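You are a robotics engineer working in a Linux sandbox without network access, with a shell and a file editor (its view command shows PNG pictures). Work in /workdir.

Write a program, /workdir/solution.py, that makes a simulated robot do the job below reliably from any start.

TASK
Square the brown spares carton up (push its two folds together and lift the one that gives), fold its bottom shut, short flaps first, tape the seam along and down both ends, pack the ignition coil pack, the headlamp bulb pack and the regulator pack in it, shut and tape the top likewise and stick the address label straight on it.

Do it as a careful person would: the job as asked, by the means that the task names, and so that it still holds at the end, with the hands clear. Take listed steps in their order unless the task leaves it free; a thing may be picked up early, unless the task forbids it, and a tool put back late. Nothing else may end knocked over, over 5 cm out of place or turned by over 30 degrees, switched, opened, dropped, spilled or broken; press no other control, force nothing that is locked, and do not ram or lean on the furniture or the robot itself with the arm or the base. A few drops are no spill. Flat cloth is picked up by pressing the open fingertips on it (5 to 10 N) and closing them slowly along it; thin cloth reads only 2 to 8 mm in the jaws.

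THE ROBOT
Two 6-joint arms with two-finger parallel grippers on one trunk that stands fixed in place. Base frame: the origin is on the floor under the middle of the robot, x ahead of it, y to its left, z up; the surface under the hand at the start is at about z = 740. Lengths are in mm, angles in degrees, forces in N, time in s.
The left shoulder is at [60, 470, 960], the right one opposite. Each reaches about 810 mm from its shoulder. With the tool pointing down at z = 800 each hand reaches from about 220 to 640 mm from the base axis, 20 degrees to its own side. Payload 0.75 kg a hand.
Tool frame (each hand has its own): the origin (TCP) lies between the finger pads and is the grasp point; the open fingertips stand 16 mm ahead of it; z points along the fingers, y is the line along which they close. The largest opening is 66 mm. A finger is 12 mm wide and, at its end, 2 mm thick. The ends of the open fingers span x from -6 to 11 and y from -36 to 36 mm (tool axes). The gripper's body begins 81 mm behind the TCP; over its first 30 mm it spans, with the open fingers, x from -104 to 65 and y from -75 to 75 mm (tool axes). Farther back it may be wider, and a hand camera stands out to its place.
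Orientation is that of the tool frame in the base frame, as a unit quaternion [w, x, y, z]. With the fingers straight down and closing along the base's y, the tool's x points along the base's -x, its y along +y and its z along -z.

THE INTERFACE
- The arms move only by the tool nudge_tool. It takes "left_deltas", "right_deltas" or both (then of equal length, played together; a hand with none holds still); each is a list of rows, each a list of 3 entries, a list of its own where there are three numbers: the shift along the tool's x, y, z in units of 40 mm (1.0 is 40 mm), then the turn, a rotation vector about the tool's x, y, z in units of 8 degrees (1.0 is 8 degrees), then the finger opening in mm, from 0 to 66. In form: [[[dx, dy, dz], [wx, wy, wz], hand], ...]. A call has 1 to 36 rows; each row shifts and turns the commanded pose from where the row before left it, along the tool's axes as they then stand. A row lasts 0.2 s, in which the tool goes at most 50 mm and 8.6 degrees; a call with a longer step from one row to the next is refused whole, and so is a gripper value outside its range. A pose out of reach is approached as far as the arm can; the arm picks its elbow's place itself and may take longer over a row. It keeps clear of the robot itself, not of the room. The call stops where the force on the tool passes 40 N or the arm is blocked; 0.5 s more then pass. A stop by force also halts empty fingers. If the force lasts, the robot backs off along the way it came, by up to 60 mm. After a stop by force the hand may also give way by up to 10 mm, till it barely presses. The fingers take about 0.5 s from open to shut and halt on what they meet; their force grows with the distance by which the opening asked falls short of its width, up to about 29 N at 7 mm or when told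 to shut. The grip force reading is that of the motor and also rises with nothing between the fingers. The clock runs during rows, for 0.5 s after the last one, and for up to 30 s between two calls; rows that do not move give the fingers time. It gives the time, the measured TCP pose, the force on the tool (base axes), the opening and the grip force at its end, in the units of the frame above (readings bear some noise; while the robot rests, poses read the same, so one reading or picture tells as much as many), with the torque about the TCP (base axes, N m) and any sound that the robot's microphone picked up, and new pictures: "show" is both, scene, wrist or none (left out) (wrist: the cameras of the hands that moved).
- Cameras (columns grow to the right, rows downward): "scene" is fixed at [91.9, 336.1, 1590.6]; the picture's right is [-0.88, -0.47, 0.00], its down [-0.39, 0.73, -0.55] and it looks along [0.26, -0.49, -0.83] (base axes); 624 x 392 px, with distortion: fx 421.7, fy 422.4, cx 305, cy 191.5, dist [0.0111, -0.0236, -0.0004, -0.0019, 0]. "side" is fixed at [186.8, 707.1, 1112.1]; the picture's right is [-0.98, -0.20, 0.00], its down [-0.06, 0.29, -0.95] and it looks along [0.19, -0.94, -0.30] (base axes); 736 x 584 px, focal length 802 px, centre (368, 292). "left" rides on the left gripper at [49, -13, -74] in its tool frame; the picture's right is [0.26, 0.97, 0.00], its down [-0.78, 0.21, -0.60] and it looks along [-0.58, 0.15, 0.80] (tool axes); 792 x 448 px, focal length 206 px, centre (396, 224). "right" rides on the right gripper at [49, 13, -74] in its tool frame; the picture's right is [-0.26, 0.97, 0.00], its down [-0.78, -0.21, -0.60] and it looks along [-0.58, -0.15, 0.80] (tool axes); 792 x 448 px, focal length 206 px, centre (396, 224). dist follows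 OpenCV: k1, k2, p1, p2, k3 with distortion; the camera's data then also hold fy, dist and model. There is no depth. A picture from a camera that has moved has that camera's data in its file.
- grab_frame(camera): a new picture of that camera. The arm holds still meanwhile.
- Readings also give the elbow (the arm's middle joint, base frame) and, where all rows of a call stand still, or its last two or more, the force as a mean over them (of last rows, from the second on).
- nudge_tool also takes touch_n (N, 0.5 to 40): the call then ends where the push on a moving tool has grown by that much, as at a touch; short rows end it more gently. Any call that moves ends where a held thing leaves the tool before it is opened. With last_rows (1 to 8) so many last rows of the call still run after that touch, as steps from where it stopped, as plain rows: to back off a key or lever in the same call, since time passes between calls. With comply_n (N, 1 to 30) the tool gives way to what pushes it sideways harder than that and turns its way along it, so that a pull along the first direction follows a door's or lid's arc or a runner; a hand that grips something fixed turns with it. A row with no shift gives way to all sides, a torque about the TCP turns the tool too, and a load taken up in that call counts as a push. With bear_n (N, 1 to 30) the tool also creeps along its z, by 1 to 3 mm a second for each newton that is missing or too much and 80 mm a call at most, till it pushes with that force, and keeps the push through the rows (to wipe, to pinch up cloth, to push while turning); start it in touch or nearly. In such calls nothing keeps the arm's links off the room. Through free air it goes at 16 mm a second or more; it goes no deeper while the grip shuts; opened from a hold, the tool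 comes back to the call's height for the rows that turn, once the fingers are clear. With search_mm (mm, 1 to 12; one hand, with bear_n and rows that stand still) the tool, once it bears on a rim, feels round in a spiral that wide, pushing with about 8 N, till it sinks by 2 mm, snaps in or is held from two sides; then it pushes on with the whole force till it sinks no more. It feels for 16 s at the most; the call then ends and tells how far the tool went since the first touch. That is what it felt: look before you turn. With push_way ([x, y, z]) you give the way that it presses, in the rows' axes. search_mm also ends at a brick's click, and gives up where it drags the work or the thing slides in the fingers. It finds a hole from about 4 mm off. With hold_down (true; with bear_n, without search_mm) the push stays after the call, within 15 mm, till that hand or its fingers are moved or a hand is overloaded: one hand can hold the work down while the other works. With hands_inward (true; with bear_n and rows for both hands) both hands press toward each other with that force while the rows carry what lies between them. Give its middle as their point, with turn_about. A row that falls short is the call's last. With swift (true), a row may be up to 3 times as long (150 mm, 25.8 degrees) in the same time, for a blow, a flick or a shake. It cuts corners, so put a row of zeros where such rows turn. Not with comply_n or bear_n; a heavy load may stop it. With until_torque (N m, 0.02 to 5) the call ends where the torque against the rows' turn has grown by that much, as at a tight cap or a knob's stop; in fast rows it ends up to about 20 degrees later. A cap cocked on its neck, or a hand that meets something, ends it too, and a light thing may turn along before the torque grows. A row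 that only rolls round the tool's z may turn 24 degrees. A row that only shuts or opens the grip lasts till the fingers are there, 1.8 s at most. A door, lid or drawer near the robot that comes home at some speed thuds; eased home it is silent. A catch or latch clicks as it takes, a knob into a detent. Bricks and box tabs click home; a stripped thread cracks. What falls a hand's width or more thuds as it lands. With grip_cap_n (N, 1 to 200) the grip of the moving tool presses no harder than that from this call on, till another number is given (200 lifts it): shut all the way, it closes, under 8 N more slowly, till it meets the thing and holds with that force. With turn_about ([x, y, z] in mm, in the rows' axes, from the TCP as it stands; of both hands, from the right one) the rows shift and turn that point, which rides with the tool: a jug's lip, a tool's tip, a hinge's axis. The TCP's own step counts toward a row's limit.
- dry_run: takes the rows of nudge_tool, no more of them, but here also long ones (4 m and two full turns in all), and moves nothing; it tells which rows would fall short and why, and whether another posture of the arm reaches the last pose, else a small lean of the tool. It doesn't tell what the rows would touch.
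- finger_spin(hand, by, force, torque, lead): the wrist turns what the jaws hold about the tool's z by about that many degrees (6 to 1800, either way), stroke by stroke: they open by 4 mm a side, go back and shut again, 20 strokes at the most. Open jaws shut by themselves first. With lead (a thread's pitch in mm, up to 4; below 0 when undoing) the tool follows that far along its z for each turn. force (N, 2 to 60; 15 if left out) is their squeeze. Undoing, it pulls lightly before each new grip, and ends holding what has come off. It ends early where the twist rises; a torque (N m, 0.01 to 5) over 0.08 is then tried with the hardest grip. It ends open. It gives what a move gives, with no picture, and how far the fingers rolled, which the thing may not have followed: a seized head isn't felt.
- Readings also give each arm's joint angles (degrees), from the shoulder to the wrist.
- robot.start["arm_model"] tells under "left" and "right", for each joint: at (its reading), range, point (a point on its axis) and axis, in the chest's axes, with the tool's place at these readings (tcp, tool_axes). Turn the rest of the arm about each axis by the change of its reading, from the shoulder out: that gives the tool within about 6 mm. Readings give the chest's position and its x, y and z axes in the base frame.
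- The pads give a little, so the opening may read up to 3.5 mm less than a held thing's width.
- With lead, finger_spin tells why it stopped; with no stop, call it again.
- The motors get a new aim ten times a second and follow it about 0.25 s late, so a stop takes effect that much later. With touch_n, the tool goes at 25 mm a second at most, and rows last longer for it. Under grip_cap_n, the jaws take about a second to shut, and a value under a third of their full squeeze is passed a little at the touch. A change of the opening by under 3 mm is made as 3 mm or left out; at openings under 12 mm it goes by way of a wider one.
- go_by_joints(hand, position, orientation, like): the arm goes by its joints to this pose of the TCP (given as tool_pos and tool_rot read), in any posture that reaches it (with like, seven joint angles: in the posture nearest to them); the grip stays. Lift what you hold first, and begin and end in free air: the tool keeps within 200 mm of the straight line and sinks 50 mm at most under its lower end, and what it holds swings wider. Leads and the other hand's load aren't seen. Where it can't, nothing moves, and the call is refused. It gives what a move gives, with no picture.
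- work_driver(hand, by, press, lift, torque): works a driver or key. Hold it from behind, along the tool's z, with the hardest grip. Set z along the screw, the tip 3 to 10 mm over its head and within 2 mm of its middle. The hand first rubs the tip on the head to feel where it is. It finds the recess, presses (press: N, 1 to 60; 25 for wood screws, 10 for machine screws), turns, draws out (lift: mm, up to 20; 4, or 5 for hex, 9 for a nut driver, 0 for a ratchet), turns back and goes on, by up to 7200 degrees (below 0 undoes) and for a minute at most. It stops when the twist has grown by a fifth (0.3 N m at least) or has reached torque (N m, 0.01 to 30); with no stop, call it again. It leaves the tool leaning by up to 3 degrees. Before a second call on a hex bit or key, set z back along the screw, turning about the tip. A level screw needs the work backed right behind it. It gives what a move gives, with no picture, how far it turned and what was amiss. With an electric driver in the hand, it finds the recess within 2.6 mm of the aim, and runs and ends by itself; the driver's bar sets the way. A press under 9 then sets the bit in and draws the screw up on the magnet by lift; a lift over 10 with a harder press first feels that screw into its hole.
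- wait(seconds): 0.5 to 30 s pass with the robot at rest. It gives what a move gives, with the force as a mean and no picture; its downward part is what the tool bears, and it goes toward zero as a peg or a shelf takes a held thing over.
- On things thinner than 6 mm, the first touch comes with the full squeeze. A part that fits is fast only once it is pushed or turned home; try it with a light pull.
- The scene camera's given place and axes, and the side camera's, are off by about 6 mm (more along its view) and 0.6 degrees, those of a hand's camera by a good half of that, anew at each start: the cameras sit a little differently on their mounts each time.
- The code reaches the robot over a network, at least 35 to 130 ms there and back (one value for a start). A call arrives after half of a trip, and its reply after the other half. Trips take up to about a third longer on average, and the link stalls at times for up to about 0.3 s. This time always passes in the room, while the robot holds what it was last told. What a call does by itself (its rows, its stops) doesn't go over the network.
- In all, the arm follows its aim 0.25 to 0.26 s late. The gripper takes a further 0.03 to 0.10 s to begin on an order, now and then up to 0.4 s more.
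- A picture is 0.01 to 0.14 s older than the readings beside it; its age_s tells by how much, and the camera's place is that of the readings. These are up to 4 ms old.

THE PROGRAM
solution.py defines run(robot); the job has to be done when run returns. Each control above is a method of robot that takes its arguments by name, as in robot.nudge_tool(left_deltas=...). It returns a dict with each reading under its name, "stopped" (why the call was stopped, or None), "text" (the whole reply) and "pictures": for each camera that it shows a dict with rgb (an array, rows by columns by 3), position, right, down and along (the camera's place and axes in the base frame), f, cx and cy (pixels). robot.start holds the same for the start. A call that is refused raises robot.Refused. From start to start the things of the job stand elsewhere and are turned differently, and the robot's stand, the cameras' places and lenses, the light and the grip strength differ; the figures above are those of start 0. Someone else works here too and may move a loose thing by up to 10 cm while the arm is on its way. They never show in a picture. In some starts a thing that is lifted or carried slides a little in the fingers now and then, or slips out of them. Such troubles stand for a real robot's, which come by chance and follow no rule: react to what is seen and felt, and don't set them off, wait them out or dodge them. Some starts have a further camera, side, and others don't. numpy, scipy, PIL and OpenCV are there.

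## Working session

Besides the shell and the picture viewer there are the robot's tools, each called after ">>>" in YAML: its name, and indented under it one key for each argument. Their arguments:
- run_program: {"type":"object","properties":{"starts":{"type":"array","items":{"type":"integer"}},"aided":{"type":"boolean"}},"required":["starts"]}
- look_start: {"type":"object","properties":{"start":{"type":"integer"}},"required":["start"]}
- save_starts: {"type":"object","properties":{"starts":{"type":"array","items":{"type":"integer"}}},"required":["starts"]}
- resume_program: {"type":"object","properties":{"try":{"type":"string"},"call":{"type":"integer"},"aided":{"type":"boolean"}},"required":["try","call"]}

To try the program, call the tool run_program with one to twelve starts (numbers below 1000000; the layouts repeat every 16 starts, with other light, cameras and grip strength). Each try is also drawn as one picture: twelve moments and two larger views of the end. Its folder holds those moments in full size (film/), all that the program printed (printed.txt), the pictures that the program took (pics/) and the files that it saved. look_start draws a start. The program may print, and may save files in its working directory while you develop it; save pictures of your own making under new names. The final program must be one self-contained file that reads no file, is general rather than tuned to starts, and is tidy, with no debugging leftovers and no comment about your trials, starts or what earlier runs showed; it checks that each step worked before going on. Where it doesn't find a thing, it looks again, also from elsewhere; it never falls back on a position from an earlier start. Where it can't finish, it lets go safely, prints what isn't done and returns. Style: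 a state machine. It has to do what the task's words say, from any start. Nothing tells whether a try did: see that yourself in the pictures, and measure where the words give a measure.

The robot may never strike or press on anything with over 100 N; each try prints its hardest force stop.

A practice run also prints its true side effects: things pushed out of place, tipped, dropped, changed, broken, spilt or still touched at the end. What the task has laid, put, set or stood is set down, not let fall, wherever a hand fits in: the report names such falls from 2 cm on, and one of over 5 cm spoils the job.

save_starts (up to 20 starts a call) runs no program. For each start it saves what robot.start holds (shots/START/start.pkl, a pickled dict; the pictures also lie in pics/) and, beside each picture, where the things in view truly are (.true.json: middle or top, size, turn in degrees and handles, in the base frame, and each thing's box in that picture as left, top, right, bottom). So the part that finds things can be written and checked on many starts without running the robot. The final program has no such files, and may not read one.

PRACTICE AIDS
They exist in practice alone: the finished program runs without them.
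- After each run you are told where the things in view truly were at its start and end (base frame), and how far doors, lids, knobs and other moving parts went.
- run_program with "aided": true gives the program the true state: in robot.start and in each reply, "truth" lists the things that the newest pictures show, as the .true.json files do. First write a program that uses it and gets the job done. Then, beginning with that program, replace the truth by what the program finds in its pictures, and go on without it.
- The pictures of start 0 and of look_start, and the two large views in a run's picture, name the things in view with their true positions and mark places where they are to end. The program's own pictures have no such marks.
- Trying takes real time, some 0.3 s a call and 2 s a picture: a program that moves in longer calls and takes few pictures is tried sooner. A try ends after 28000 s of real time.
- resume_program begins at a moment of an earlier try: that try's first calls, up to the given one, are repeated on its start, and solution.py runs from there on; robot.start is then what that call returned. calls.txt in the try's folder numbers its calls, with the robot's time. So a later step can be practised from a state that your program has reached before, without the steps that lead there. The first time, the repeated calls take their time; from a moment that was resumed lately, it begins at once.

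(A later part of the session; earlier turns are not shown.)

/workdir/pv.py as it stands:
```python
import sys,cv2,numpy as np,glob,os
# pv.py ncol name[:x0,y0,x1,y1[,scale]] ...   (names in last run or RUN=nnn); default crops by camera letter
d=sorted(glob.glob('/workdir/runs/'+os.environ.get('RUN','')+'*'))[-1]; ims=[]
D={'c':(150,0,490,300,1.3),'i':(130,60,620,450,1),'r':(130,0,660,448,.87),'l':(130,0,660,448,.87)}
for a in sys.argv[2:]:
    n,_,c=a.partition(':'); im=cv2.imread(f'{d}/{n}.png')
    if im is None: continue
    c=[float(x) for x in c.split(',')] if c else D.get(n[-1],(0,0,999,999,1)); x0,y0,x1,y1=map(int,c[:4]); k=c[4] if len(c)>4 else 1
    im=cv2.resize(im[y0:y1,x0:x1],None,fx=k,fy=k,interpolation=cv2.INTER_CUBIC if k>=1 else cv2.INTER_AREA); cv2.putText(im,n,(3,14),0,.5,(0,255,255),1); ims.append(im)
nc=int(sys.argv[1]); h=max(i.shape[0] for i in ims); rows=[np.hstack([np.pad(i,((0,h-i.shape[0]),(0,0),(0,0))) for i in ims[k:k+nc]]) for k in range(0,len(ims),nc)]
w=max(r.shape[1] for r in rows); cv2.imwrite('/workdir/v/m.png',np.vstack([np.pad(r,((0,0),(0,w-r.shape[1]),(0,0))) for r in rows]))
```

>>> run_program:
  starts: [0,1,2,3]
  aided: true

```text
start 0: the program ran to its end; ended at 66 s after 31 calls; force stops 0; side effects: pk carton left is still touched; picture: runs/100_start0/film.png
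truly, at the start (base frame, mm): brown spares carton middle [387.0, -150.0, 742.0], turned -90.0 degrees; ignition coil pack middle [332.0, 198.0, 770.0], turned -90.0 degrees; brown spares carton inside top [342.0, -150.0, 818.0], turned -90.0 degrees; headlamp bulb pack middle [287.0, 90.0, 771.0], turned -90.0 degrees; regulator pack middle [377.0, 90.0, 767.0], turned -90.0 degrees; address label middle [506.0, 120.0, 815.0], turned -90.0 degrees; small goods board middle [332.0, 130.0, 744.0], turned -90.0 degrees; label feeder middle [532.0, 120.0, 777.0], turned -90.0 degrees; brown spares carton left bottom flap middle [302.0, -115.0, 748.0], turned to 0.0 degrees (shut 90.0, open 0.0); brown spares carton front bottom flap middle [298.0, -150.0, 742.0], turned to 0.0 degrees (shut 90.0, open 0.0); brown spares carton left wall middle [387.0, -115.0, 748.0], turned to 2.0 degrees (shut 90.0, open 0.0); brown spares carton left top flap middle [472.0, -115.0, 748.0], turned to 0.0 degrees (shut 90.0, open 0.0); brown spares carton back bottom flap middle [298.0, -300.0, 751.0], turned to 0.0 degrees (shut 90.0, open 0.0); brown spares carton back wall middle [387.0, -300.0, 751.0], turned to 178.0 degrees (shut 90.0, open 0.0); brown spares carton front top flap middle [476.0, -150.0, 742.0], turned to 0.0 degrees (shut 90.0, open 0.0); brown spares carton back top flap middle [476.0, -300.0, 751.0], turned to 0.0 degrees (shut 90.0, open 0.0)
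truly, at the end (base frame, mm): brown spares carton middle [384.0, -162.0, 745.0], turned -89.0 degrees; ignition coil pack middle [332.0, 198.0, 770.0], turned -90.0 degrees; brown spares carton inside top [339.0, -165.0, 821.0], turned -89.0 degrees; headlamp bulb pack middle [287.0, 90.0, 771.0], turned -90.0 degrees; regulator pack middle [377.0, 90.0, 767.0], turned -90.0 degrees; address label middle [506.0, 120.0, 815.0], turned -90.0 degrees; brown spares carton back wall middle [388.0, -312.0, 750.0], turned to 178.0 degrees (shut 90.0, open 0.0); brown spares carton left wall middle [383.0, -127.0, 752.0], turned to 2.0 degrees (shut 90.0, open 0.0); brown spares carton back top flap middle [477.0, -310.0, 750.0], turned to 0.0 degrees (shut 90.0, open 0.0); brown spares carton back bottom flap middle [299.0, -314.0, 750.0], turned to 0.0 degrees (shut 90.0, open 0.0); brown spares carton left top flap middle [468.0, -125.0, 752.0], turned to 0.0 degrees (shut 90.0, open 0.0); brown spares carton left bottom flap middle [298.0, -129.0, 752.0], turned to 0.0 degrees (shut 90.0, open 0.0); brown spares carton front top flap middle [473.0, -160.0, 745.0], turned to 0.0 degrees (shut 90.0, open 0.0); brown spares carton front bottom flap middle [295.0, -164.0, 745.0], turned to 0.0 degrees (shut 90.0, open 0.0); red tape gun middle [417.0, -550.0, 769.0], turned 10.0 degrees; small goods board middle [332.0, 130.0, 744.0], turned -90.0 degrees
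truly, parts that move: brown spares carton left bottom flap turns from 90 (shut) to 0 (open) degrees: 0 at the start, 0 to 0 on the way, 0 at the end; brown spares carton front bottom flap turns from 90 (shut) to 0 (open) degrees: 0 at the start, 0 to 0 on the way, 0 at the end; brown spares carton left wall turns from 90 (shut) to 0 (open) degrees: 2 at the start, 2 to 2 on the way, 2 at the end; brown spares carton left top flap turns from 90 (shut) to 0 (open) degrees: 0 at the start, 0 to 0 on the way, 0 at the end; brown spares carton back bottom flap turns from 90 (shut) to 0 (open) degrees: 0 at the start, 0 to 0 on the way, 0 at the end; brown spares carton back wall turns from 90 (shut) to 0 (open) degrees: 178 at the start, 178 to 178 on the way, 178 at the end; brown spares carton front top flap turns from 90 (shut) to 0 (open) degrees: 0 at the start, 0 to 0 on the way, 0 at the end; brown spares carton back top flap turns from 90 (shut) to 0 (open) degrees: 0 at the start, 0 to 0 on the way, 0 at the end

start 1: the program ran to its end; ended at 864 s after 625 calls; force stops 0; side effects: none; picture: runs/100_start1/film.png
truly, at the start (base frame, mm): brown spares carton middle [440.0, -147.0, 742.0], turned -103.0 degrees; ignition coil pack middle [372.0, 278.0, 770.0], turned -84.0 degrees; brown spares carton inside top [397.0, -137.0, 818.0], turned -103.0 degrees; headlamp bulb pack middle [339.0, 166.0, 771.0], turned -84.0 degrees; regulator pack middle [429.0, 176.0, 767.0], turned -84.0 degrees; address label middle [546.0, 183.0, 815.0], turned -94.0 degrees; brown spares carton left bottom flap middle [365.0, -93.0, 748.0], turned to 0.0 degrees (shut 90.0, open 0.0); brown spares carton front bottom flap middle [354.0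, -127.0, 742.0], turned to 0.0 degrees (shut 90.0, open 0.0); brown spares carton left wall middle [448.0, -112.0, 748.0], turned to 2.0 degrees (shut 90.0, open 0.0); brown spares carton back bottom flap middle [321.0, -273.0, 751.0], turned to 0.0 degrees (shut 90.0, open 0.0); small goods board middle [379.0, 210.0, 744.0], turned -84.0 degrees; brown spares carton back wall middle [407.0, -293.0, 751.0], turned to 178.0 degrees (shut 90.0, open 0.0); brown spares carton left top flap middle [531.0, -131.0, 748.0], turned to 0.0 degrees (shut 90.0, open 0.0); brown spares carton front top flap middle [527.0, -166.0, 742.0], turned to 0.0 degrees (shut 90.0, open 0.0); brown spares carton back top flap middle [494.0, -312.0, 751.0], turned to 0.0 degrees (shut 90.0, open 0.0); label feeder middle [571.0, 181.0, 777.0], turned -94.0 degrees
truly, at the end (base frame, mm): brown spares carton middle [326.0, -244.0, 792.0], turned 131.0 degrees; ignition coil pack middle [372.0, -164.0, 767.0], turned -48.0 degrees; address label middle [410.0, -169.0, 845.0], turned -139.0 degrees; brown spares carton front top flap middle [355.0, -219.0, 843.0], turned to 90.4 degrees (shut 90.0, open 0.0); brown spares carton left top flap middle [429.0, -248.0, 835.0], turned to 96.1 degrees (shut 90.0, open 0.0); brown spares carton left wall middle [456.0, -276.0, 792.0], turned to 87.5 degrees (shut 90.0, open 0.0); red tape gun middle [503.0, -496.0, 769.0], turned 21.0 degrees; brown spares carton back top flap middle [409.0, -164.0, 843.0], turned to 90.4 degrees (shut 90.0, open 0.0); brown spares carton right top flap middle [334.0, -135.0, 836.0], turned to 94.0 degrees (shut 90.0, open 0.0)
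truly, parts that move: brown spares carton left bottom flap turns from 90 (shut) to 0 (open) degrees: 0 at the start, 0 to 172 on the way, 89.7 at the end; brown spares carton front bottom flap turns from 90 (shut) to 0 (open) degrees: 0 at the start, 0 to 90.5 on the way, 90 at the end; brown spares carton left wall turns from 90 (shut) to 0 (open) degrees: 2 at the start, 2 to 135 on the way, 87.5 at the end; brown spares carton back bottom flap turns from 90 (shut) to 0 (open) degrees: 0 at the start, -8 to 90.5 on the way, 90 at the end; brown spares carton back wall turns from 90 (shut) to 0 (open) degrees: 178 at the start, 45 to 178 on the way, 92.5 at the end; brown spares carton left top flap turns from 90 (shut) to 0 (open) degrees: 0 at the start, 0 to 172 on the way, 96.1 at the end; brown spares carton front top flap turns from 90 (shut) to 0 (open) degrees: 0 at the start, -1.2 to 90.5 on the way, 90.4 at the end; brown spares carton back top flap turns from 90 (shut) to 0 (open) degrees: 0 at the start, -0.2 to 90.4 on the way, 90.4 at the end

start 2: the program ran to its end; ended at 555 s after 418 calls; force stops 1, the hardest at 40 N; side effects: pk carton left top is still touched; picture: runs/100_start2/film.png
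truly, at the start (base frame, mm): brown spares carton middle [412.0, -101.0, 742.0], turned -97.0 degrees; ignition coil pack middle [395.0, 219.0, 770.0], turned -92.0 degrees; brown spares carton inside top [367.0, -96.0, 818.0], turned -97.0 degrees; headlamp bulb pack middle [345.0, 113.0, 771.0], turned -92.0 degrees; regulator pack middle [435.0, 109.0, 767.0], turned -92.0 degrees; address label middle [591.0, 197.0, 815.0], turned -118.0 degrees; brown spares carton front bottom flap middle [324.0, -90.0, 742.0], turned to 0.0 degrees (shut 90.0, open 0.0); brown spares carton left bottom flap middle [332.0, -56.0, 748.0], turned to 0.0 degrees (shut 90.0, open 0.0); small goods board middle [392.0, 151.0, 744.0], turned -92.0 degrees; brown spares carton left wall middle [416.0, -66.0, 748.0], turned to 2.0 degrees (shut 90.0, open 0.0); brown spares carton back bottom flap middle [305.0, -239.0, 751.0], turned to 0.0 degrees (shut 90.0, open 0.0); brown spares carton back wall middle [393.0, -250.0, 751.0], turned to 178.0 degrees (shut 90.0, open 0.0); brown spares carton left top flap middle [500.0, -77.0, 748.0], turned to 0.0 degrees (shut 90.0, open 0.0); brown spares carton front top flap middle [500.0, -112.0, 742.0], turned to 0.0 degrees (shut 90.0, open 0.0); brown spares carton back top flap middle [482.0, -261.0, 751.0], turned to 0.0 degrees (shut 90.0, open 0.0); label feeder middle [614.0, 185.0, 777.0], turned -118.0 degrees
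truly, at the end (base frame, mm): brown spares carton middle [331.0, -244.0, 792.0], turned 129.0 degrees; ignition coil pack middle [376.0, -166.0, 768.0], turned -50.0 degrees; brown spares carton inside top [391.0, -195.0, 748.0], turned 129.0 degrees; headlamp bulb pack middle [421.0, -196.0, 769.0], turned -140.0 degrees; regulator pack middle [399.0, -177.0, 808.0], turned -140.0 degrees; address label middle [591.0, 197.0, 815.0], turned -118.0 degrees; brown spares carton left top flap middle [458.0, -278.0, 877.0], turned to 2.5 degrees (shut 90.0, open 0.0); brown spares carton right top flap middle [319.0, -107.0, 877.0], turned to 2.0 degrees (shut 90.0, open 0.0); brown spares carton right wall middle [318.0, -106.0, 792.0], turned to 87.4 degrees (shut 90.0, open 0.0); brown spares carton left wall middle [460.0, -279.0, 792.0], turned to 87.4 degrees (shut 90.0, open 0.0); brown spares carton front top flap middle [331.0, -244.0, 881.0], turned to -0.2 degrees (shut 90.0, open 0.0); brown spares carton back top flap middle [444.0, -144.0, 881.0], turned to 4.8 degrees (shut 90.0, open 0.0); brown spares carton left bottom flap middle [434.0, -251.0, 746.0], turned to 90.0 degrees (shut 90.0, open 0.0); brown spares carton front bottom flap middle [361.0, -220.0, 742.0], turned to 90.3 degrees (shut 90.0, open 0.0); brown spares carton back wall middle [446.0, -142.0, 792.0], turned to 92.6 degrees (shut 90.0, open 0.0); brown spares carton back bottom flap middle [417.0, -166.0, 742.0], turned to 90.3 degrees (shut 90.0, open 0.0)
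truly, parts that move: brown spares carton front bottom flap turns from 90 (shut) to 0 (open) degrees: 0 at the start, -1.1 to 90.5 on the way, 90.3 at the end; brown spares carton left bottom flap turns from 90 (shut) to 0 (open) degrees: 0 at the start, 0 to 172 on the way, 90 at the end; brown spares carton left wall turns from 90 (shut) to 0 (open) degrees: 2 at the start, 2 to 135 on the way, 87.4 at the end; brown spares carton back bottom flap turns from 90 (shut) to 0 (open) degrees: 0 at the start, -8.4 to 90.4 on the way, 90.3 at the end; brown spares carton back wall turns from 90 (shut) to 0 (open) degrees: 178 at the start, 45 to 178 on the way, 92.6 at the end; brown spares carton left top flap turns from 90 (shut) to 0 (open) degrees: 0 at the start, 0 to 2.5 on the way, 2.5 at the end; brown spares carton front top flap turns from 90 (shut) to 0 (open) degrees: 0 at the start, -2 to 2.9 on the way, -0.2 at the end; brown spares carton back top flap turns from 90 (shut) to 0 (open) degrees: 0 at the start, -1.3 to 5.8 on the way, 4.8 at the end

start 3: the program ran to its end; ended at 595 s after 428 calls; force stops 1, the hardest at 40 N; side effects: pk carton left top is still touched; picture: runs/100_start3/film.png
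truly, at the start (base frame, mm): brown spares carton middle [432.0, -141.0, 742.0], turned -85.0 degrees; ignition coil pack middle [382.0, 248.0, 770.0], turned -90.0 degrees; brown spares carton inside top [388.0, -145.0, 818.0], turned -85.0 degrees; headlamp bulb pack middle [337.0, 140.0, 771.0], turned -90.0 degrees; regulator pack middle [427.0, 140.0, 767.0], turned -90.0 degrees; address label middle [590.0, 170.0, 815.0], turned -83.0 degrees; brown spares carton back bottom flap middle [356.0, -298.0, 751.0], turned to 0.0 degrees (shut 90.0, open 0.0); brown spares carton back wall middle [445.0, -291.0, 751.0], turned to 178.0 degrees (shut 90.0, open 0.0); brown spares carton front bottom flap middle [344.0, -149.0, 742.0], turned to 0.0 degrees (shut 90.0, open 0.0); brown spares carton left bottom flap middle [345.0, -113.0, 748.0], turned to 0.0 degrees (shut 90.0, open 0.0); brown spares carton left wall middle [430.0, -106.0, 748.0], turned to 2.0 degrees (shut 90.0, open 0.0); small goods board middle [382.0, 180.0, 744.0], turned -90.0 degrees; brown spares carton back top flap middle [533.0, -283.0, 751.0], turned to 0.0 degrees (shut 90.0, open 0.0); brown spares carton front top flap middle [521.0, -134.0, 742.0], turned to 0.0 degrees (shut 90.0, open 0.0); brown spares carton left top flap middle [514.0, -99.0, 748.0], turned to 0.0 degrees (shut 90.0, open 0.0); label feeder middle [616.0, 173.0, 777.0], turned -83.0 degrees
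truly, at the end (base frame, mm): brown spares carton middle [319.0, -244.0, 792.0], turned 126.0 degrees; ignition coil pack middle [367.0, -167.0, 768.0], turned -52.0 degrees; brown spares carton inside top [381.0, -198.0, 748.0], turned 126.0 degrees; headlamp bulb pack middle [408.0, -201.0, 769.0], turned 37.0 degrees; regulator pack middle [393.0, -180.0, 808.0], turned 37.0 degrees; address label middle [590.0, 170.0, 815.0], turned -83.0 degrees; brown spares carton left top flap middle [444.0, -284.0, 877.0], turned to 2.5 degrees (shut 90.0, open 0.0); brown spares carton right top flap middle [313.0, -107.0, 877.0], turned to 1.4 degrees (shut 90.0, open 0.0); brown spares carton right wall middle [312.0, -106.0, 792.0], turned to 87.4 degrees (shut 90.0, open 0.0); brown spares carton left wall middle [445.0, -285.0, 792.0], turned to 87.4 degrees (shut 90.0, open 0.0); brown spares carton front top flap middle [319.0, -244.0, 881.0], turned to -0.4 degrees (shut 90.0, open 0.0); brown spares carton back top flap middle [436.0, -149.0, 881.0], turned to 5.0 degrees (shut 90.0, open 0.0); brown spares carton left bottom flap middle [421.0, -256.0, 746.0], turned to 90.0 degrees (shut 90.0, open 0.0); brown spares carton front bottom flap middle [350.0, -221.0, 742.0], turned to 90.3 degrees (shut 90.0, open 0.0); brown spares carton back wall middle [439.0, -147.0, 792.0], turned to 92.6 degrees (shut 90.0, open 0.0); brown spares carton back bottom flap middle [408.0, -170.0, 742.0], turned to 90.3 degrees (shut 90.0, open 0.0)
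truly, parts that move: brown spares carton back bottom flap turns from 90 (shut) to 0 (open) degrees: 0 at the start, -7.7 to 90.5 on the way, 90.3 at the end; brown spares carton back wall turns from 90 (shut) to 0 (open) degrees: 178 at the start, 45 to 178 on the way, 92.6 at the end; brown spares carton front bottom flap turns from 90 (shut) to 0 (open) degrees: 0 at the start, 0 to 90.5 on the way, 90.3 at the end; brown spares carton left bottom flap turns from 90 (shut) to 0 (open) degrees: 0 at the start, 0 to 172 on the way, 90 at the end; brown spares carton left wall turns from 90 (shut) to 0 (open) degrees: 2 at the start, 2 to 135 on the way, 87.4 at the end; brown spares carton back top flap turns from 90 (shut) to 0 (open) degrees: 0 at the start, -1.9 to 16.5 on the way, 5 at the end; brown spares carton front top flap turns from 90 (shut) to 0 (open) degrees: 0 at the start, -2 to 1.3 on the way, -0.4 at the end; brown spares carton left top flap turns from 90 (shut) to 0 (open) degrees: 0 at the start, 0 to 2.5 on the way, 2.5 at the end
```

```bash
cd /workdir
for s in 0 2 3; do echo "## $s"; tail -22 runs/100_start$s/log.txt | cut -c1-200; done; grep "^==" runs/100_start1/log.txt | awk '{printf "%s:%s/%s/%s ", $2,$4,$5,$6}'
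```

```text
## 0
== survey call 0 t=0 real=0
   cal flat:387 -225 -89 gun:453 -533 10 label:503 121 0 1:329 197 0 2:284 89 90 3:375 90 -90 | 82 78 63 83 55 58 61 63 53 90 50 | q -1 0 0 2 1 0 , 2 0 0 -4 -1 -2
== draw_near call 16 t=36 real=60
== square call 16 t=36 real=60
   found 22 [387.6, -225.5, -89.6] [1.2 0.8] 0.56
plan 10 70 0 0
   T  c 387 -225 746 l -90/0 hz 0.00 th 2 B 0/0/0/0 T 0/0/0/- | l e -1 3 -2 f 2 -3 -6 g0 r e -2 1 -2 f 0 -1 -2 g66
   T  c 386 -237 747 l -89/-2 hz 0.00 th 2 B 0/0/0/0 T 0/0/0/- | l e -5 -10 7 f 0 -2 -1 g0 r e 3 9 3 f -1 0 -1 g66
    step(s)
  File "solution.py", line 944, in step
    s.state=getattr(s,s.state)()
  File "solution.py", line 567, in square
    if flat<355: raise Trouble('the fingertips missed a fold')
<run_path>.Trouble: the fingertips missed a fold
   T end c 386 -237 747 l -89/-2 hz 0.00 th 2 B 0/0/0/0 T 0/0/0/- | l e -5 -10 7 f 0 -2 -1 g0 r e 3 9 3 f -1 0 -1 g66
== end call 31 t=66 real=88
## 2
   T  c 382 -182 792 l 134/-0 hz 1.00 th 87 B -/90/90/- T 0/5/0/0 | l e -4 1 -1 f -1 2 1 g59 r e -1 -2 -3 f 0 1 0 g49
== stow call 384 t=521 real=758
   held 386 [20.  -0.3 11.3] [0.4 1.  1. ] 0.61
   found 389 [379.7, -178.7, -45.5, 92.1, 2.5, 4.6, -1.7, -5.9] [1.1 1.4] 0.46
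   T k1 c 382 -182 792 l 134/0 hz 1.00 th 87 B 90/90/-/90 T 0/5/0/0 | l e -4 1 -1 f -1 2 2 g59 r e 2 0 1 f -1 -1 0 g49
   T k3 c 382 -182 792 l 134/0 hz 1.00 th 87 B 90/90/-/90 T 0/5/0/0 | l e -5 1 -2 f -1 2 2 g59 r e 0 0 1 f 1 0 -1 g49
   T k2 c 382 -182 792 l 134/0 hz 1.00 th 87 B 90/90/90/90 T 0/5/0/0 | l e -5 1 -2 f -1 2 2 g59 r e -2 -1 -3 f 1 0 -1 g49
   T k4 c 382 -182 792 l 134/0 hz 1.00 th 87 B 90/90/90/90 T 0/5/0/0 | l e -5 1 -2 f -1 2 3 g59 r e 0 0 -3 f 0 0 2 g59
== pack call 403 t=539 real=787
== short_flaps call 403 t=539 real=787
   found 409 [381.8, -180.0, -45.4, 91.3, 0.6, 6.0, 5.1, -1.4] [0.9 0.9] 0.47
   T  c 382 -182 792 l 134/0 hz 1.00 th 87 B 90/-/90/90 T 0/5/0/0 | l e 0 0 -1 f 0 0 -1 g66 r e 0 0 -2 f 1 0 0 g66
   T s0 c 382 -184 792 l 131/0 hz 1.00 th 87 B 90/-/90/90 T 0/5/2/2 | l e -16 -1 -10 f 9 -9 1 g66 r e 11 -18 -2 f -6 7 -1 g66
  STOP 416 stopped in row 6 (left hand): the force on the tool passed its limit at 40 N (the readings are from after the stop); the commanded pose is now the mea
    def both(s,left,right,step=30,turn=6,free=SIDE): s.play({'left':s.line('left',left,step,turn),'right':s.line('right',right,step,turn)},free)
  File "solution.py", line 398, in play
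    s.send(**rows)
  File "solution.py", line 384, in send
    s.reset(); raise Trouble(why)
<run_path>.Trouble: stopped in row 6 (left hand): the force on the tool passed its limit at 40 N (the readings are from after the stop); the commanded
   T end c 389 -193 792 l 129/0 hz 1.00 th 87 B 90/-/90/90 T 0/5/2/2 | l e 0 0 0 f 0 0 -1 g66 r e 0 0 0 f 0 0 -1 g66
== end call 418 t=555 real=812
## 3
   T  c 370 -184 792 l 133/-0 hz 1.00 th 87 B -/90/-/- T 0/5/0/0 | l e -4 3 -1 f -1 1 2 g59 r e 2 -1 -2 f -1 -2 2 g49
== stow call 394 t=560 real=785
   held 396 [19.5 -1.6 10.1] [0.3 1.  1. ] 0.82
   found 399 [376.9, -179.3, -46.9, 92.9, 2.2, 6.4, -1.7, -4.0] [1.1 1.3] 0.5
   T k1 c 370 -183 792 l 133/-0 hz 1.00 th 87 B 90/90/90/- T 0/5/0/0 | l e -4 3 -2 f -2 1 2 g59 r e 0 -2 2 f -1 -1 -1 g49
   T k3 c 370 -184 792 l 133/0 hz 1.00 th 87 B 90/90/-/90 T 0/5/0/0 | l e -4 3 -2 f -1 1 2 g59 r e 0 -1 0 f 1 1 -1 g49
   T k2 c 370 -184 792 l 133/-0 hz 1.00 th 87 B 90/90/90/90 T 0/5/-/0 | l e -4 3 -2 f -2 1 3 g59 r e -1 -2 -3 f -2 -1 1 g49
   T k4 c 370 -184 792 l 133/0 hz 1.00 th 87 B 90/90/90/90 T 0/5/0/0 | l e -4 3 -2 f -2 1 3 g59 r e 0 -2 -3 f -1 0 3 g59
== pack call 413 t=579 real=817
== short_flaps call 413 t=579 real=817
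   found 419 [376.2, -181.4, -46.1, 90.7, -1.0, 7.8, 4.9, 0.1] [0.9 0.9] 0.5
   T  c 370 -183 792 l 133/0 hz 1.00 th 87 B 90/-/90/90 T 0/5/0/0 | l e -2 0 1 f 2 -3 -1 g66 r e 0 0 -2 f 0 0 0 g66
   T s0 c 373 -188 792 l 130/0 hz 1.00 th 87 B 90/-/90/90 T 0/5/2/2 | l e -18 -1 -10 f 11 -12 0 g66 r e 12 -21 -1 f -6 9 -4 g66
  STOP 426 stopped in row 6 (left hand): the force on the tool passed its limit at 40 N (the readings are from after the stop); the commanded pose is now the mea
    def both(s,left,right,step=30,turn=6,free=SIDE): s.play({'left':s.line('left',left,step,turn),'right':s.line('right',right,step,turn)},free)
  File "solution.py", line 398, in play
    s.send(**rows)
  File "solution.py", line 384, in send
    s.reset(); raise Trouble(why)
<run_path>.Trouble: stopped in row 6 (left hand): the force on the tool passed its limit at 40 N (the readings are from after the stop); the commanded
   T end c 379 -196 792 l 127/0 hz 1.00 th 87 B 90/-/90/90 T 0/5/2/1 | l e 0 0 0 f 0 0 -1 g66 r e 0 0 0 f 0 0 -1 g66
== end call 428 t=595 real=840
survey:0/t=0/real=0 draw_near:16/t=42/real=67 square:16/t=42/real=67 upend:39/t=98/real=134 place_box:51/t=117/real=157 short_flaps:55/t=123/real=165 crease_short:69/t=143/real=194 long_flaps:99/t=181/real=246 take_gun:123/t=198/real=283 aim_gun:142/t=223/real=309 hold_flaps:146/t=232/real=332 tape:156/t=241/real=341 tape_on:170/t=257/real=372 cut:190/t=287/real=428 put_gun:198/t=296/real=443 swing:216/t=324/real=484 flip:229/t=345/real=510 shift_box:246/t=374/real=557 place_box:255/t=386/real=572 pack:259/t=393/real=581 pack:278/t=418/real=614 stow:290/t=432/real=628 pack:309/t=452/real=664 pack:330/t=477/real=695 stow:342/t=491/real=710 pack:361/t=511/real=742 pack:382/t=534/real=770 stow:394/t=548/real=784 pack:413/t=568/real=818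 short_flaps:413/t=568/real=818 crease_short:429/t=588/real=844 long_flaps:459/t=626/real=902 take_gun:483/t=643/real=937 aim_gun:501/t=665/real=959 hold_flaps:505/t=674/real=979 tape:515/t=680/real=988 tape_on:529/t=697/real=1023 cut:549/t=726/real=1085 put_gun:557/t=736/real=1103 take_label:575/t=764/real=1142 lay_label:592/t=781/real=1164 press_label:613/t=818/real=1243 end:625/t=864/real=1295 
```

```bash
cd /workdir && for s in 2 3 1; do echo "## $s"; awk '/^== /{st=$2} / T [-0-9]*\/[-0-9]*\//{match($0,/ T [-0-9]*\/[-0-9]*\/[-0-9]*\/[-0-9]* /); f=substr($0,RSTART,RLENGTH); split(substr(f,4),a,"/"); if(a[2]!="-" && a[2]!=last){print st,substr($0,1,190); last=a[2]}}' runs/100_start$s/log.txt | head -12; done; RUN=100_start0 python3 pv.py 2 endi:180,220,620,480,1.6 endc:170,60,470,290,2
```

```text
## 2
upend    T  c 400 -201 870 l -95/0 hz -1.00 th 79 B 0/2/0/0 T 1/2/0/- | l e -4 4 -2 f -1 0 -1 g66 r e -1 0 -2 f 0 -1 1 g3
short_flaps    T s0 c 345 -175 866 l -44/0 hz -1.00 th 81 B 0/1/14/12 T 1/0/0/0 | l e -10 -2 -3 f 4 -3 -1 g66 r e 5 -8 -2 f -4 4 -3 g66
crease_short    T  c 345 -170 866 l -46/-0 hz -1.00 th 86 B -1/0/43/41 T 0/2/0/0 | l e -2 -2 -4 f 0 1 0 g66 r e -1 -1 1 f 2 1 -1 g66
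crease_short    T  c 338 -174 867 l -41/-0 hz -1.00 th 86 B -1/-2/42/166 T 0/1/0/0 | l e -2 2 2 f 1 -1 -2 g66 r e -2 2 -1 f 1 -1 0 g12
crease_short    T  c 336 -181 866 l -44/-0 hz -1.00 th 87 B -1/-1/163/94 T 1/0/0/0 | l e -2 2 5 f 2 -2 -3 g66 r e 0 0 0 f 0 0 -2 g13
crease_short    T  c 334 -179 866 l -45/-0 hz -1.00 th 87 B -1/-1/130/94 T 1/1/0/0 | l e -2 2 5 f 2 -2 -3 g66 r e 0 1 0 f -1 -2 0 g46
long_flaps    T lo c 332 -180 866 l -44/0 hz -1.00 th 87 B 89/90/96/94 T 1/0/0/0 | l e -2 -1 -1 f 0 0 -4 g66 r e -4 -1 -1 f 3 1 -8 g66
hold_flaps    T h0 c 332 -181 866 l -44/-0 hz -1.00 th 87 ro 183 4 -14 gt 0 1 1 B 90/90/96/94 T 3/-1/0/- | l e 0 2 -1 f 2 -5 -19 g36 r e 1 1 2 f 1 0 -1 g22
tape_on    T  c 332 -180 866 l -44/-0 hz -1.00 th 87 ro -96 -2 18 gt 0 0 6 B 90/90/97/94 T -/0/0/- | l e -1 1 -3 f 1 -1 -18 g0 r e -1 1 -6 f -1 2 -8 g23
flip    T f0 c 385 -183 866 l -4/0 hz -1.00 th 87 B 90/90/96/94 T 0/6/-/0 | l e 1 2 -8 f 1 -1 1 g66 r e 0 0 -1 f 0 0 -1 g66
flip    T f1 c 386 -182 866 l -4/0 hz -1.00 th 87 B 90/90/96/94 T 0/5/-/0 | l e 0 -3 1 f -1 -7 0 g0 r e 1 2 0 f -1 6 0 g66
## 3
short_flaps    T sh c 336 -178 866 l -44/0 hz -1.00 th 88 B 0/1/91/83 T 1/1/0/0 | l e -5 -2 0 f 1 0 -5 g66 r e 1 -3 -1 f -1 1 -3 g66
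crease_short    T  c 336 -172 866 l -47/0 hz -1.00 th 87 B 0/0/46/130 T 0/2/-/0 | l e 0 3 4 f 1 -1 -2 g66 r e -1 0 0 f 0 0 -3 g46
crease_short    T  c 331 -179 867 l -43/-0 hz -1.00 th 87 B 0/0/46/161 T 1/1/-/0 | l e 0 4 3 f 1 -3 -2 g66 r e 0 0 0 f 0 0 -2 g10
crease_short    T  c 332 -180 866 l -42/-0 hz -1.00 th 87 B 0/0/130/97 T 0/2/0/0 | l e 0 3 4 f 2 -3 -2 g66 r e 1 0 1 f 0 2 -5 g46
crease_short    T  c 326 -183 868 l -45/1 hz -1.00 th 87 B 0/0/161/97 T 1/1/0/0 | l e 0 3 4 f 2 -3 -2 g66 r e 3 -2 -1 f -2 1 -1 g10
long_flaps    T lo c 325 -183 866 l -45/-0 hz -1.00 th 88 B 56/66/95/97 T 0/2/0/- | l e -1 0 -5 f -2 -2 -5 g65 r e -1 0 0 f 2 1 -5 g66
long_flaps    T lo c 324 -184 866 l -45/-0 hz -1.00 th 88 B 88/90/95/97 T 0/1/0/- | l e -2 -1 -1 f 1 -2 -6 g66 r e -2 0 -1 f 1 1 -7 g66
hold_flaps    T h0 c 321 -184 867 l -45/1 hz -1.00 th 87 ro 181 2 -14 gt 0 1 0 B 90/90/95/97 T -/0/0/- | l e 0 3 -2 f 2 -6 -20 g36 r e -1 2 2 f 1 0 -1 g22
tape    T t0 c 320 -184 867 l -45/1 hz -1.00 th 87 ro 124 -4 -39 gt 0 1 5 B 90/90/95/97 T -/-1/0/- | l e -1 2 -2 f 2 -6 -20 g36 r e -3 -1 -1 f -5 7 0 g23
tape    T  c 317 -185 868 l -45/2 hz -1.00 th 87 ro 121 -4 -2 gt 0 1 6 B 90/90/95/97 T -/-2/0/- | l e -4 2 -2 f 3 -7 -21 g36 r e -5 1 -1 f -2 7 -1 g23
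tape_on    T  c 321 -184 866 l -45/-0 hz -1.00 th 87 ro -3 -4 19 gt 0 1 6 B 90/90/95/97 T -/-1/0/0 | l e 2 0 1 f 0 1 -1 g0 r e 1 -2 -2 f 0 4 -11 g23
tape_on    T  c 321 -183 866 l -45/-0 hz -1.00 th 87 ro -98 -6 18 gt 0 0 6 B 90/90/95/97 T -/0/0/0 | l e -1 1 -4 f 0 -1 -18 g0 r e 0 -1 -5 f -1 3 -8 g23
## 1
upend    T  c 398 -228 867 l -102/0 hz -1.00 th 81 B 1/0/0/0 T -/1/0/0 | l e -2 3 -2 f 0 -1 0 g66 r e 0 0 -2 f 0 -1 2 g2
short_flaps    T sh c 339 -178 866 l -43/0 hz -1.00 th 89 B 2/1/91/81 T 0/2/0/0 | l e -6 -4 2 f 1 0 -6 g66 r e 2 -3 2 f 0 2 -6 g66
crease_short    T  c 338 -178 866 l -45/0 hz -1.00 th 88 B 1/1/46/165 T 0/1/0/0 | l e 0 2 4 f 0 -1 -2 g66 r e 0 0 0 f 0 0 -2 g14
long_flaps    T lo c 334 -180 866 l -46/-0 hz -1.00 th 87 B 41/43/96/95 T 1/0/0/- | l e 0 1 -3 f -3 -6 -5 g65 r e -2 3 -1 f 3 1 -2 g66
long_flaps    T lo c 333 -179 866 l -46/-0 hz -1.00 th 87 B 90/90/96/95 T 0/1/0/- | l e 0 0 0 f 0 0 -8 g66 r e -3 1 -1 f 0 -2 -4 g66
tape    T  c 332 -179 867 l -46/0 hz -1.00 th 88 ro 124 -3 -4 gt 0 0 6 B 90/90/95/95 T -/0/0/0 | l e 1 3 0 f 3 -7 -21 g34 r e -3 -1 -1 f -3 7 0 g23
flip    T f0 c 384 -185 866 l -10/0 hz -1.00 th 88 B 90/90/95/95 T 0/2/-/0 | l e 4 0 -3 f -1 1 0 g66 r e 0 0 -1 f 0 0 0 g66
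flip    T f2 c 389 -187 803 l 170/-0 hz 1.00 th 88 B 90/90/93/94 T 0/1/0/0 | l e 0 -3 0 f -2 -7 0 g0 r e 1 0 3 f 1 9 -1 g66
stow    T k2 c 375 -185 792 l 133/-0 hz 1.00 th 88 ro 268 14 -73 gt 2 98 2 B 90/90/92/92 T 0/0/0/0 | l e -4 2 -2 f -1 3 2 g54 r e 3 3 6 f -1 0 -8 g44
stow    T k4 c 375 -184 792 l 133/0 hz 1.00 th 88 B 90/90/-/90 T 0/1/0/0 | l e -4 2 -2 f -1 3 2 g54 r e 1 -2 0 f 0 0 0 g54
long_flaps    T lo c 380 -191 792 l 131/0 hz 1.00 th 88 B -/90/-/- T 19/14/96/94 | l e 0 4 -5 f -1 -12 -3 g65 r e 0 2 -1 f 2 -1 3 g66
long_flaps    T lo c 379 -192 792 l 131/-0 hz 1.00 th 88 B -/90/-/- T 30/28/96/94 | l e 1 3 -5 f -2 -9 -4 g65 r e 0 1 -2 f 0 -1 3 g66
```

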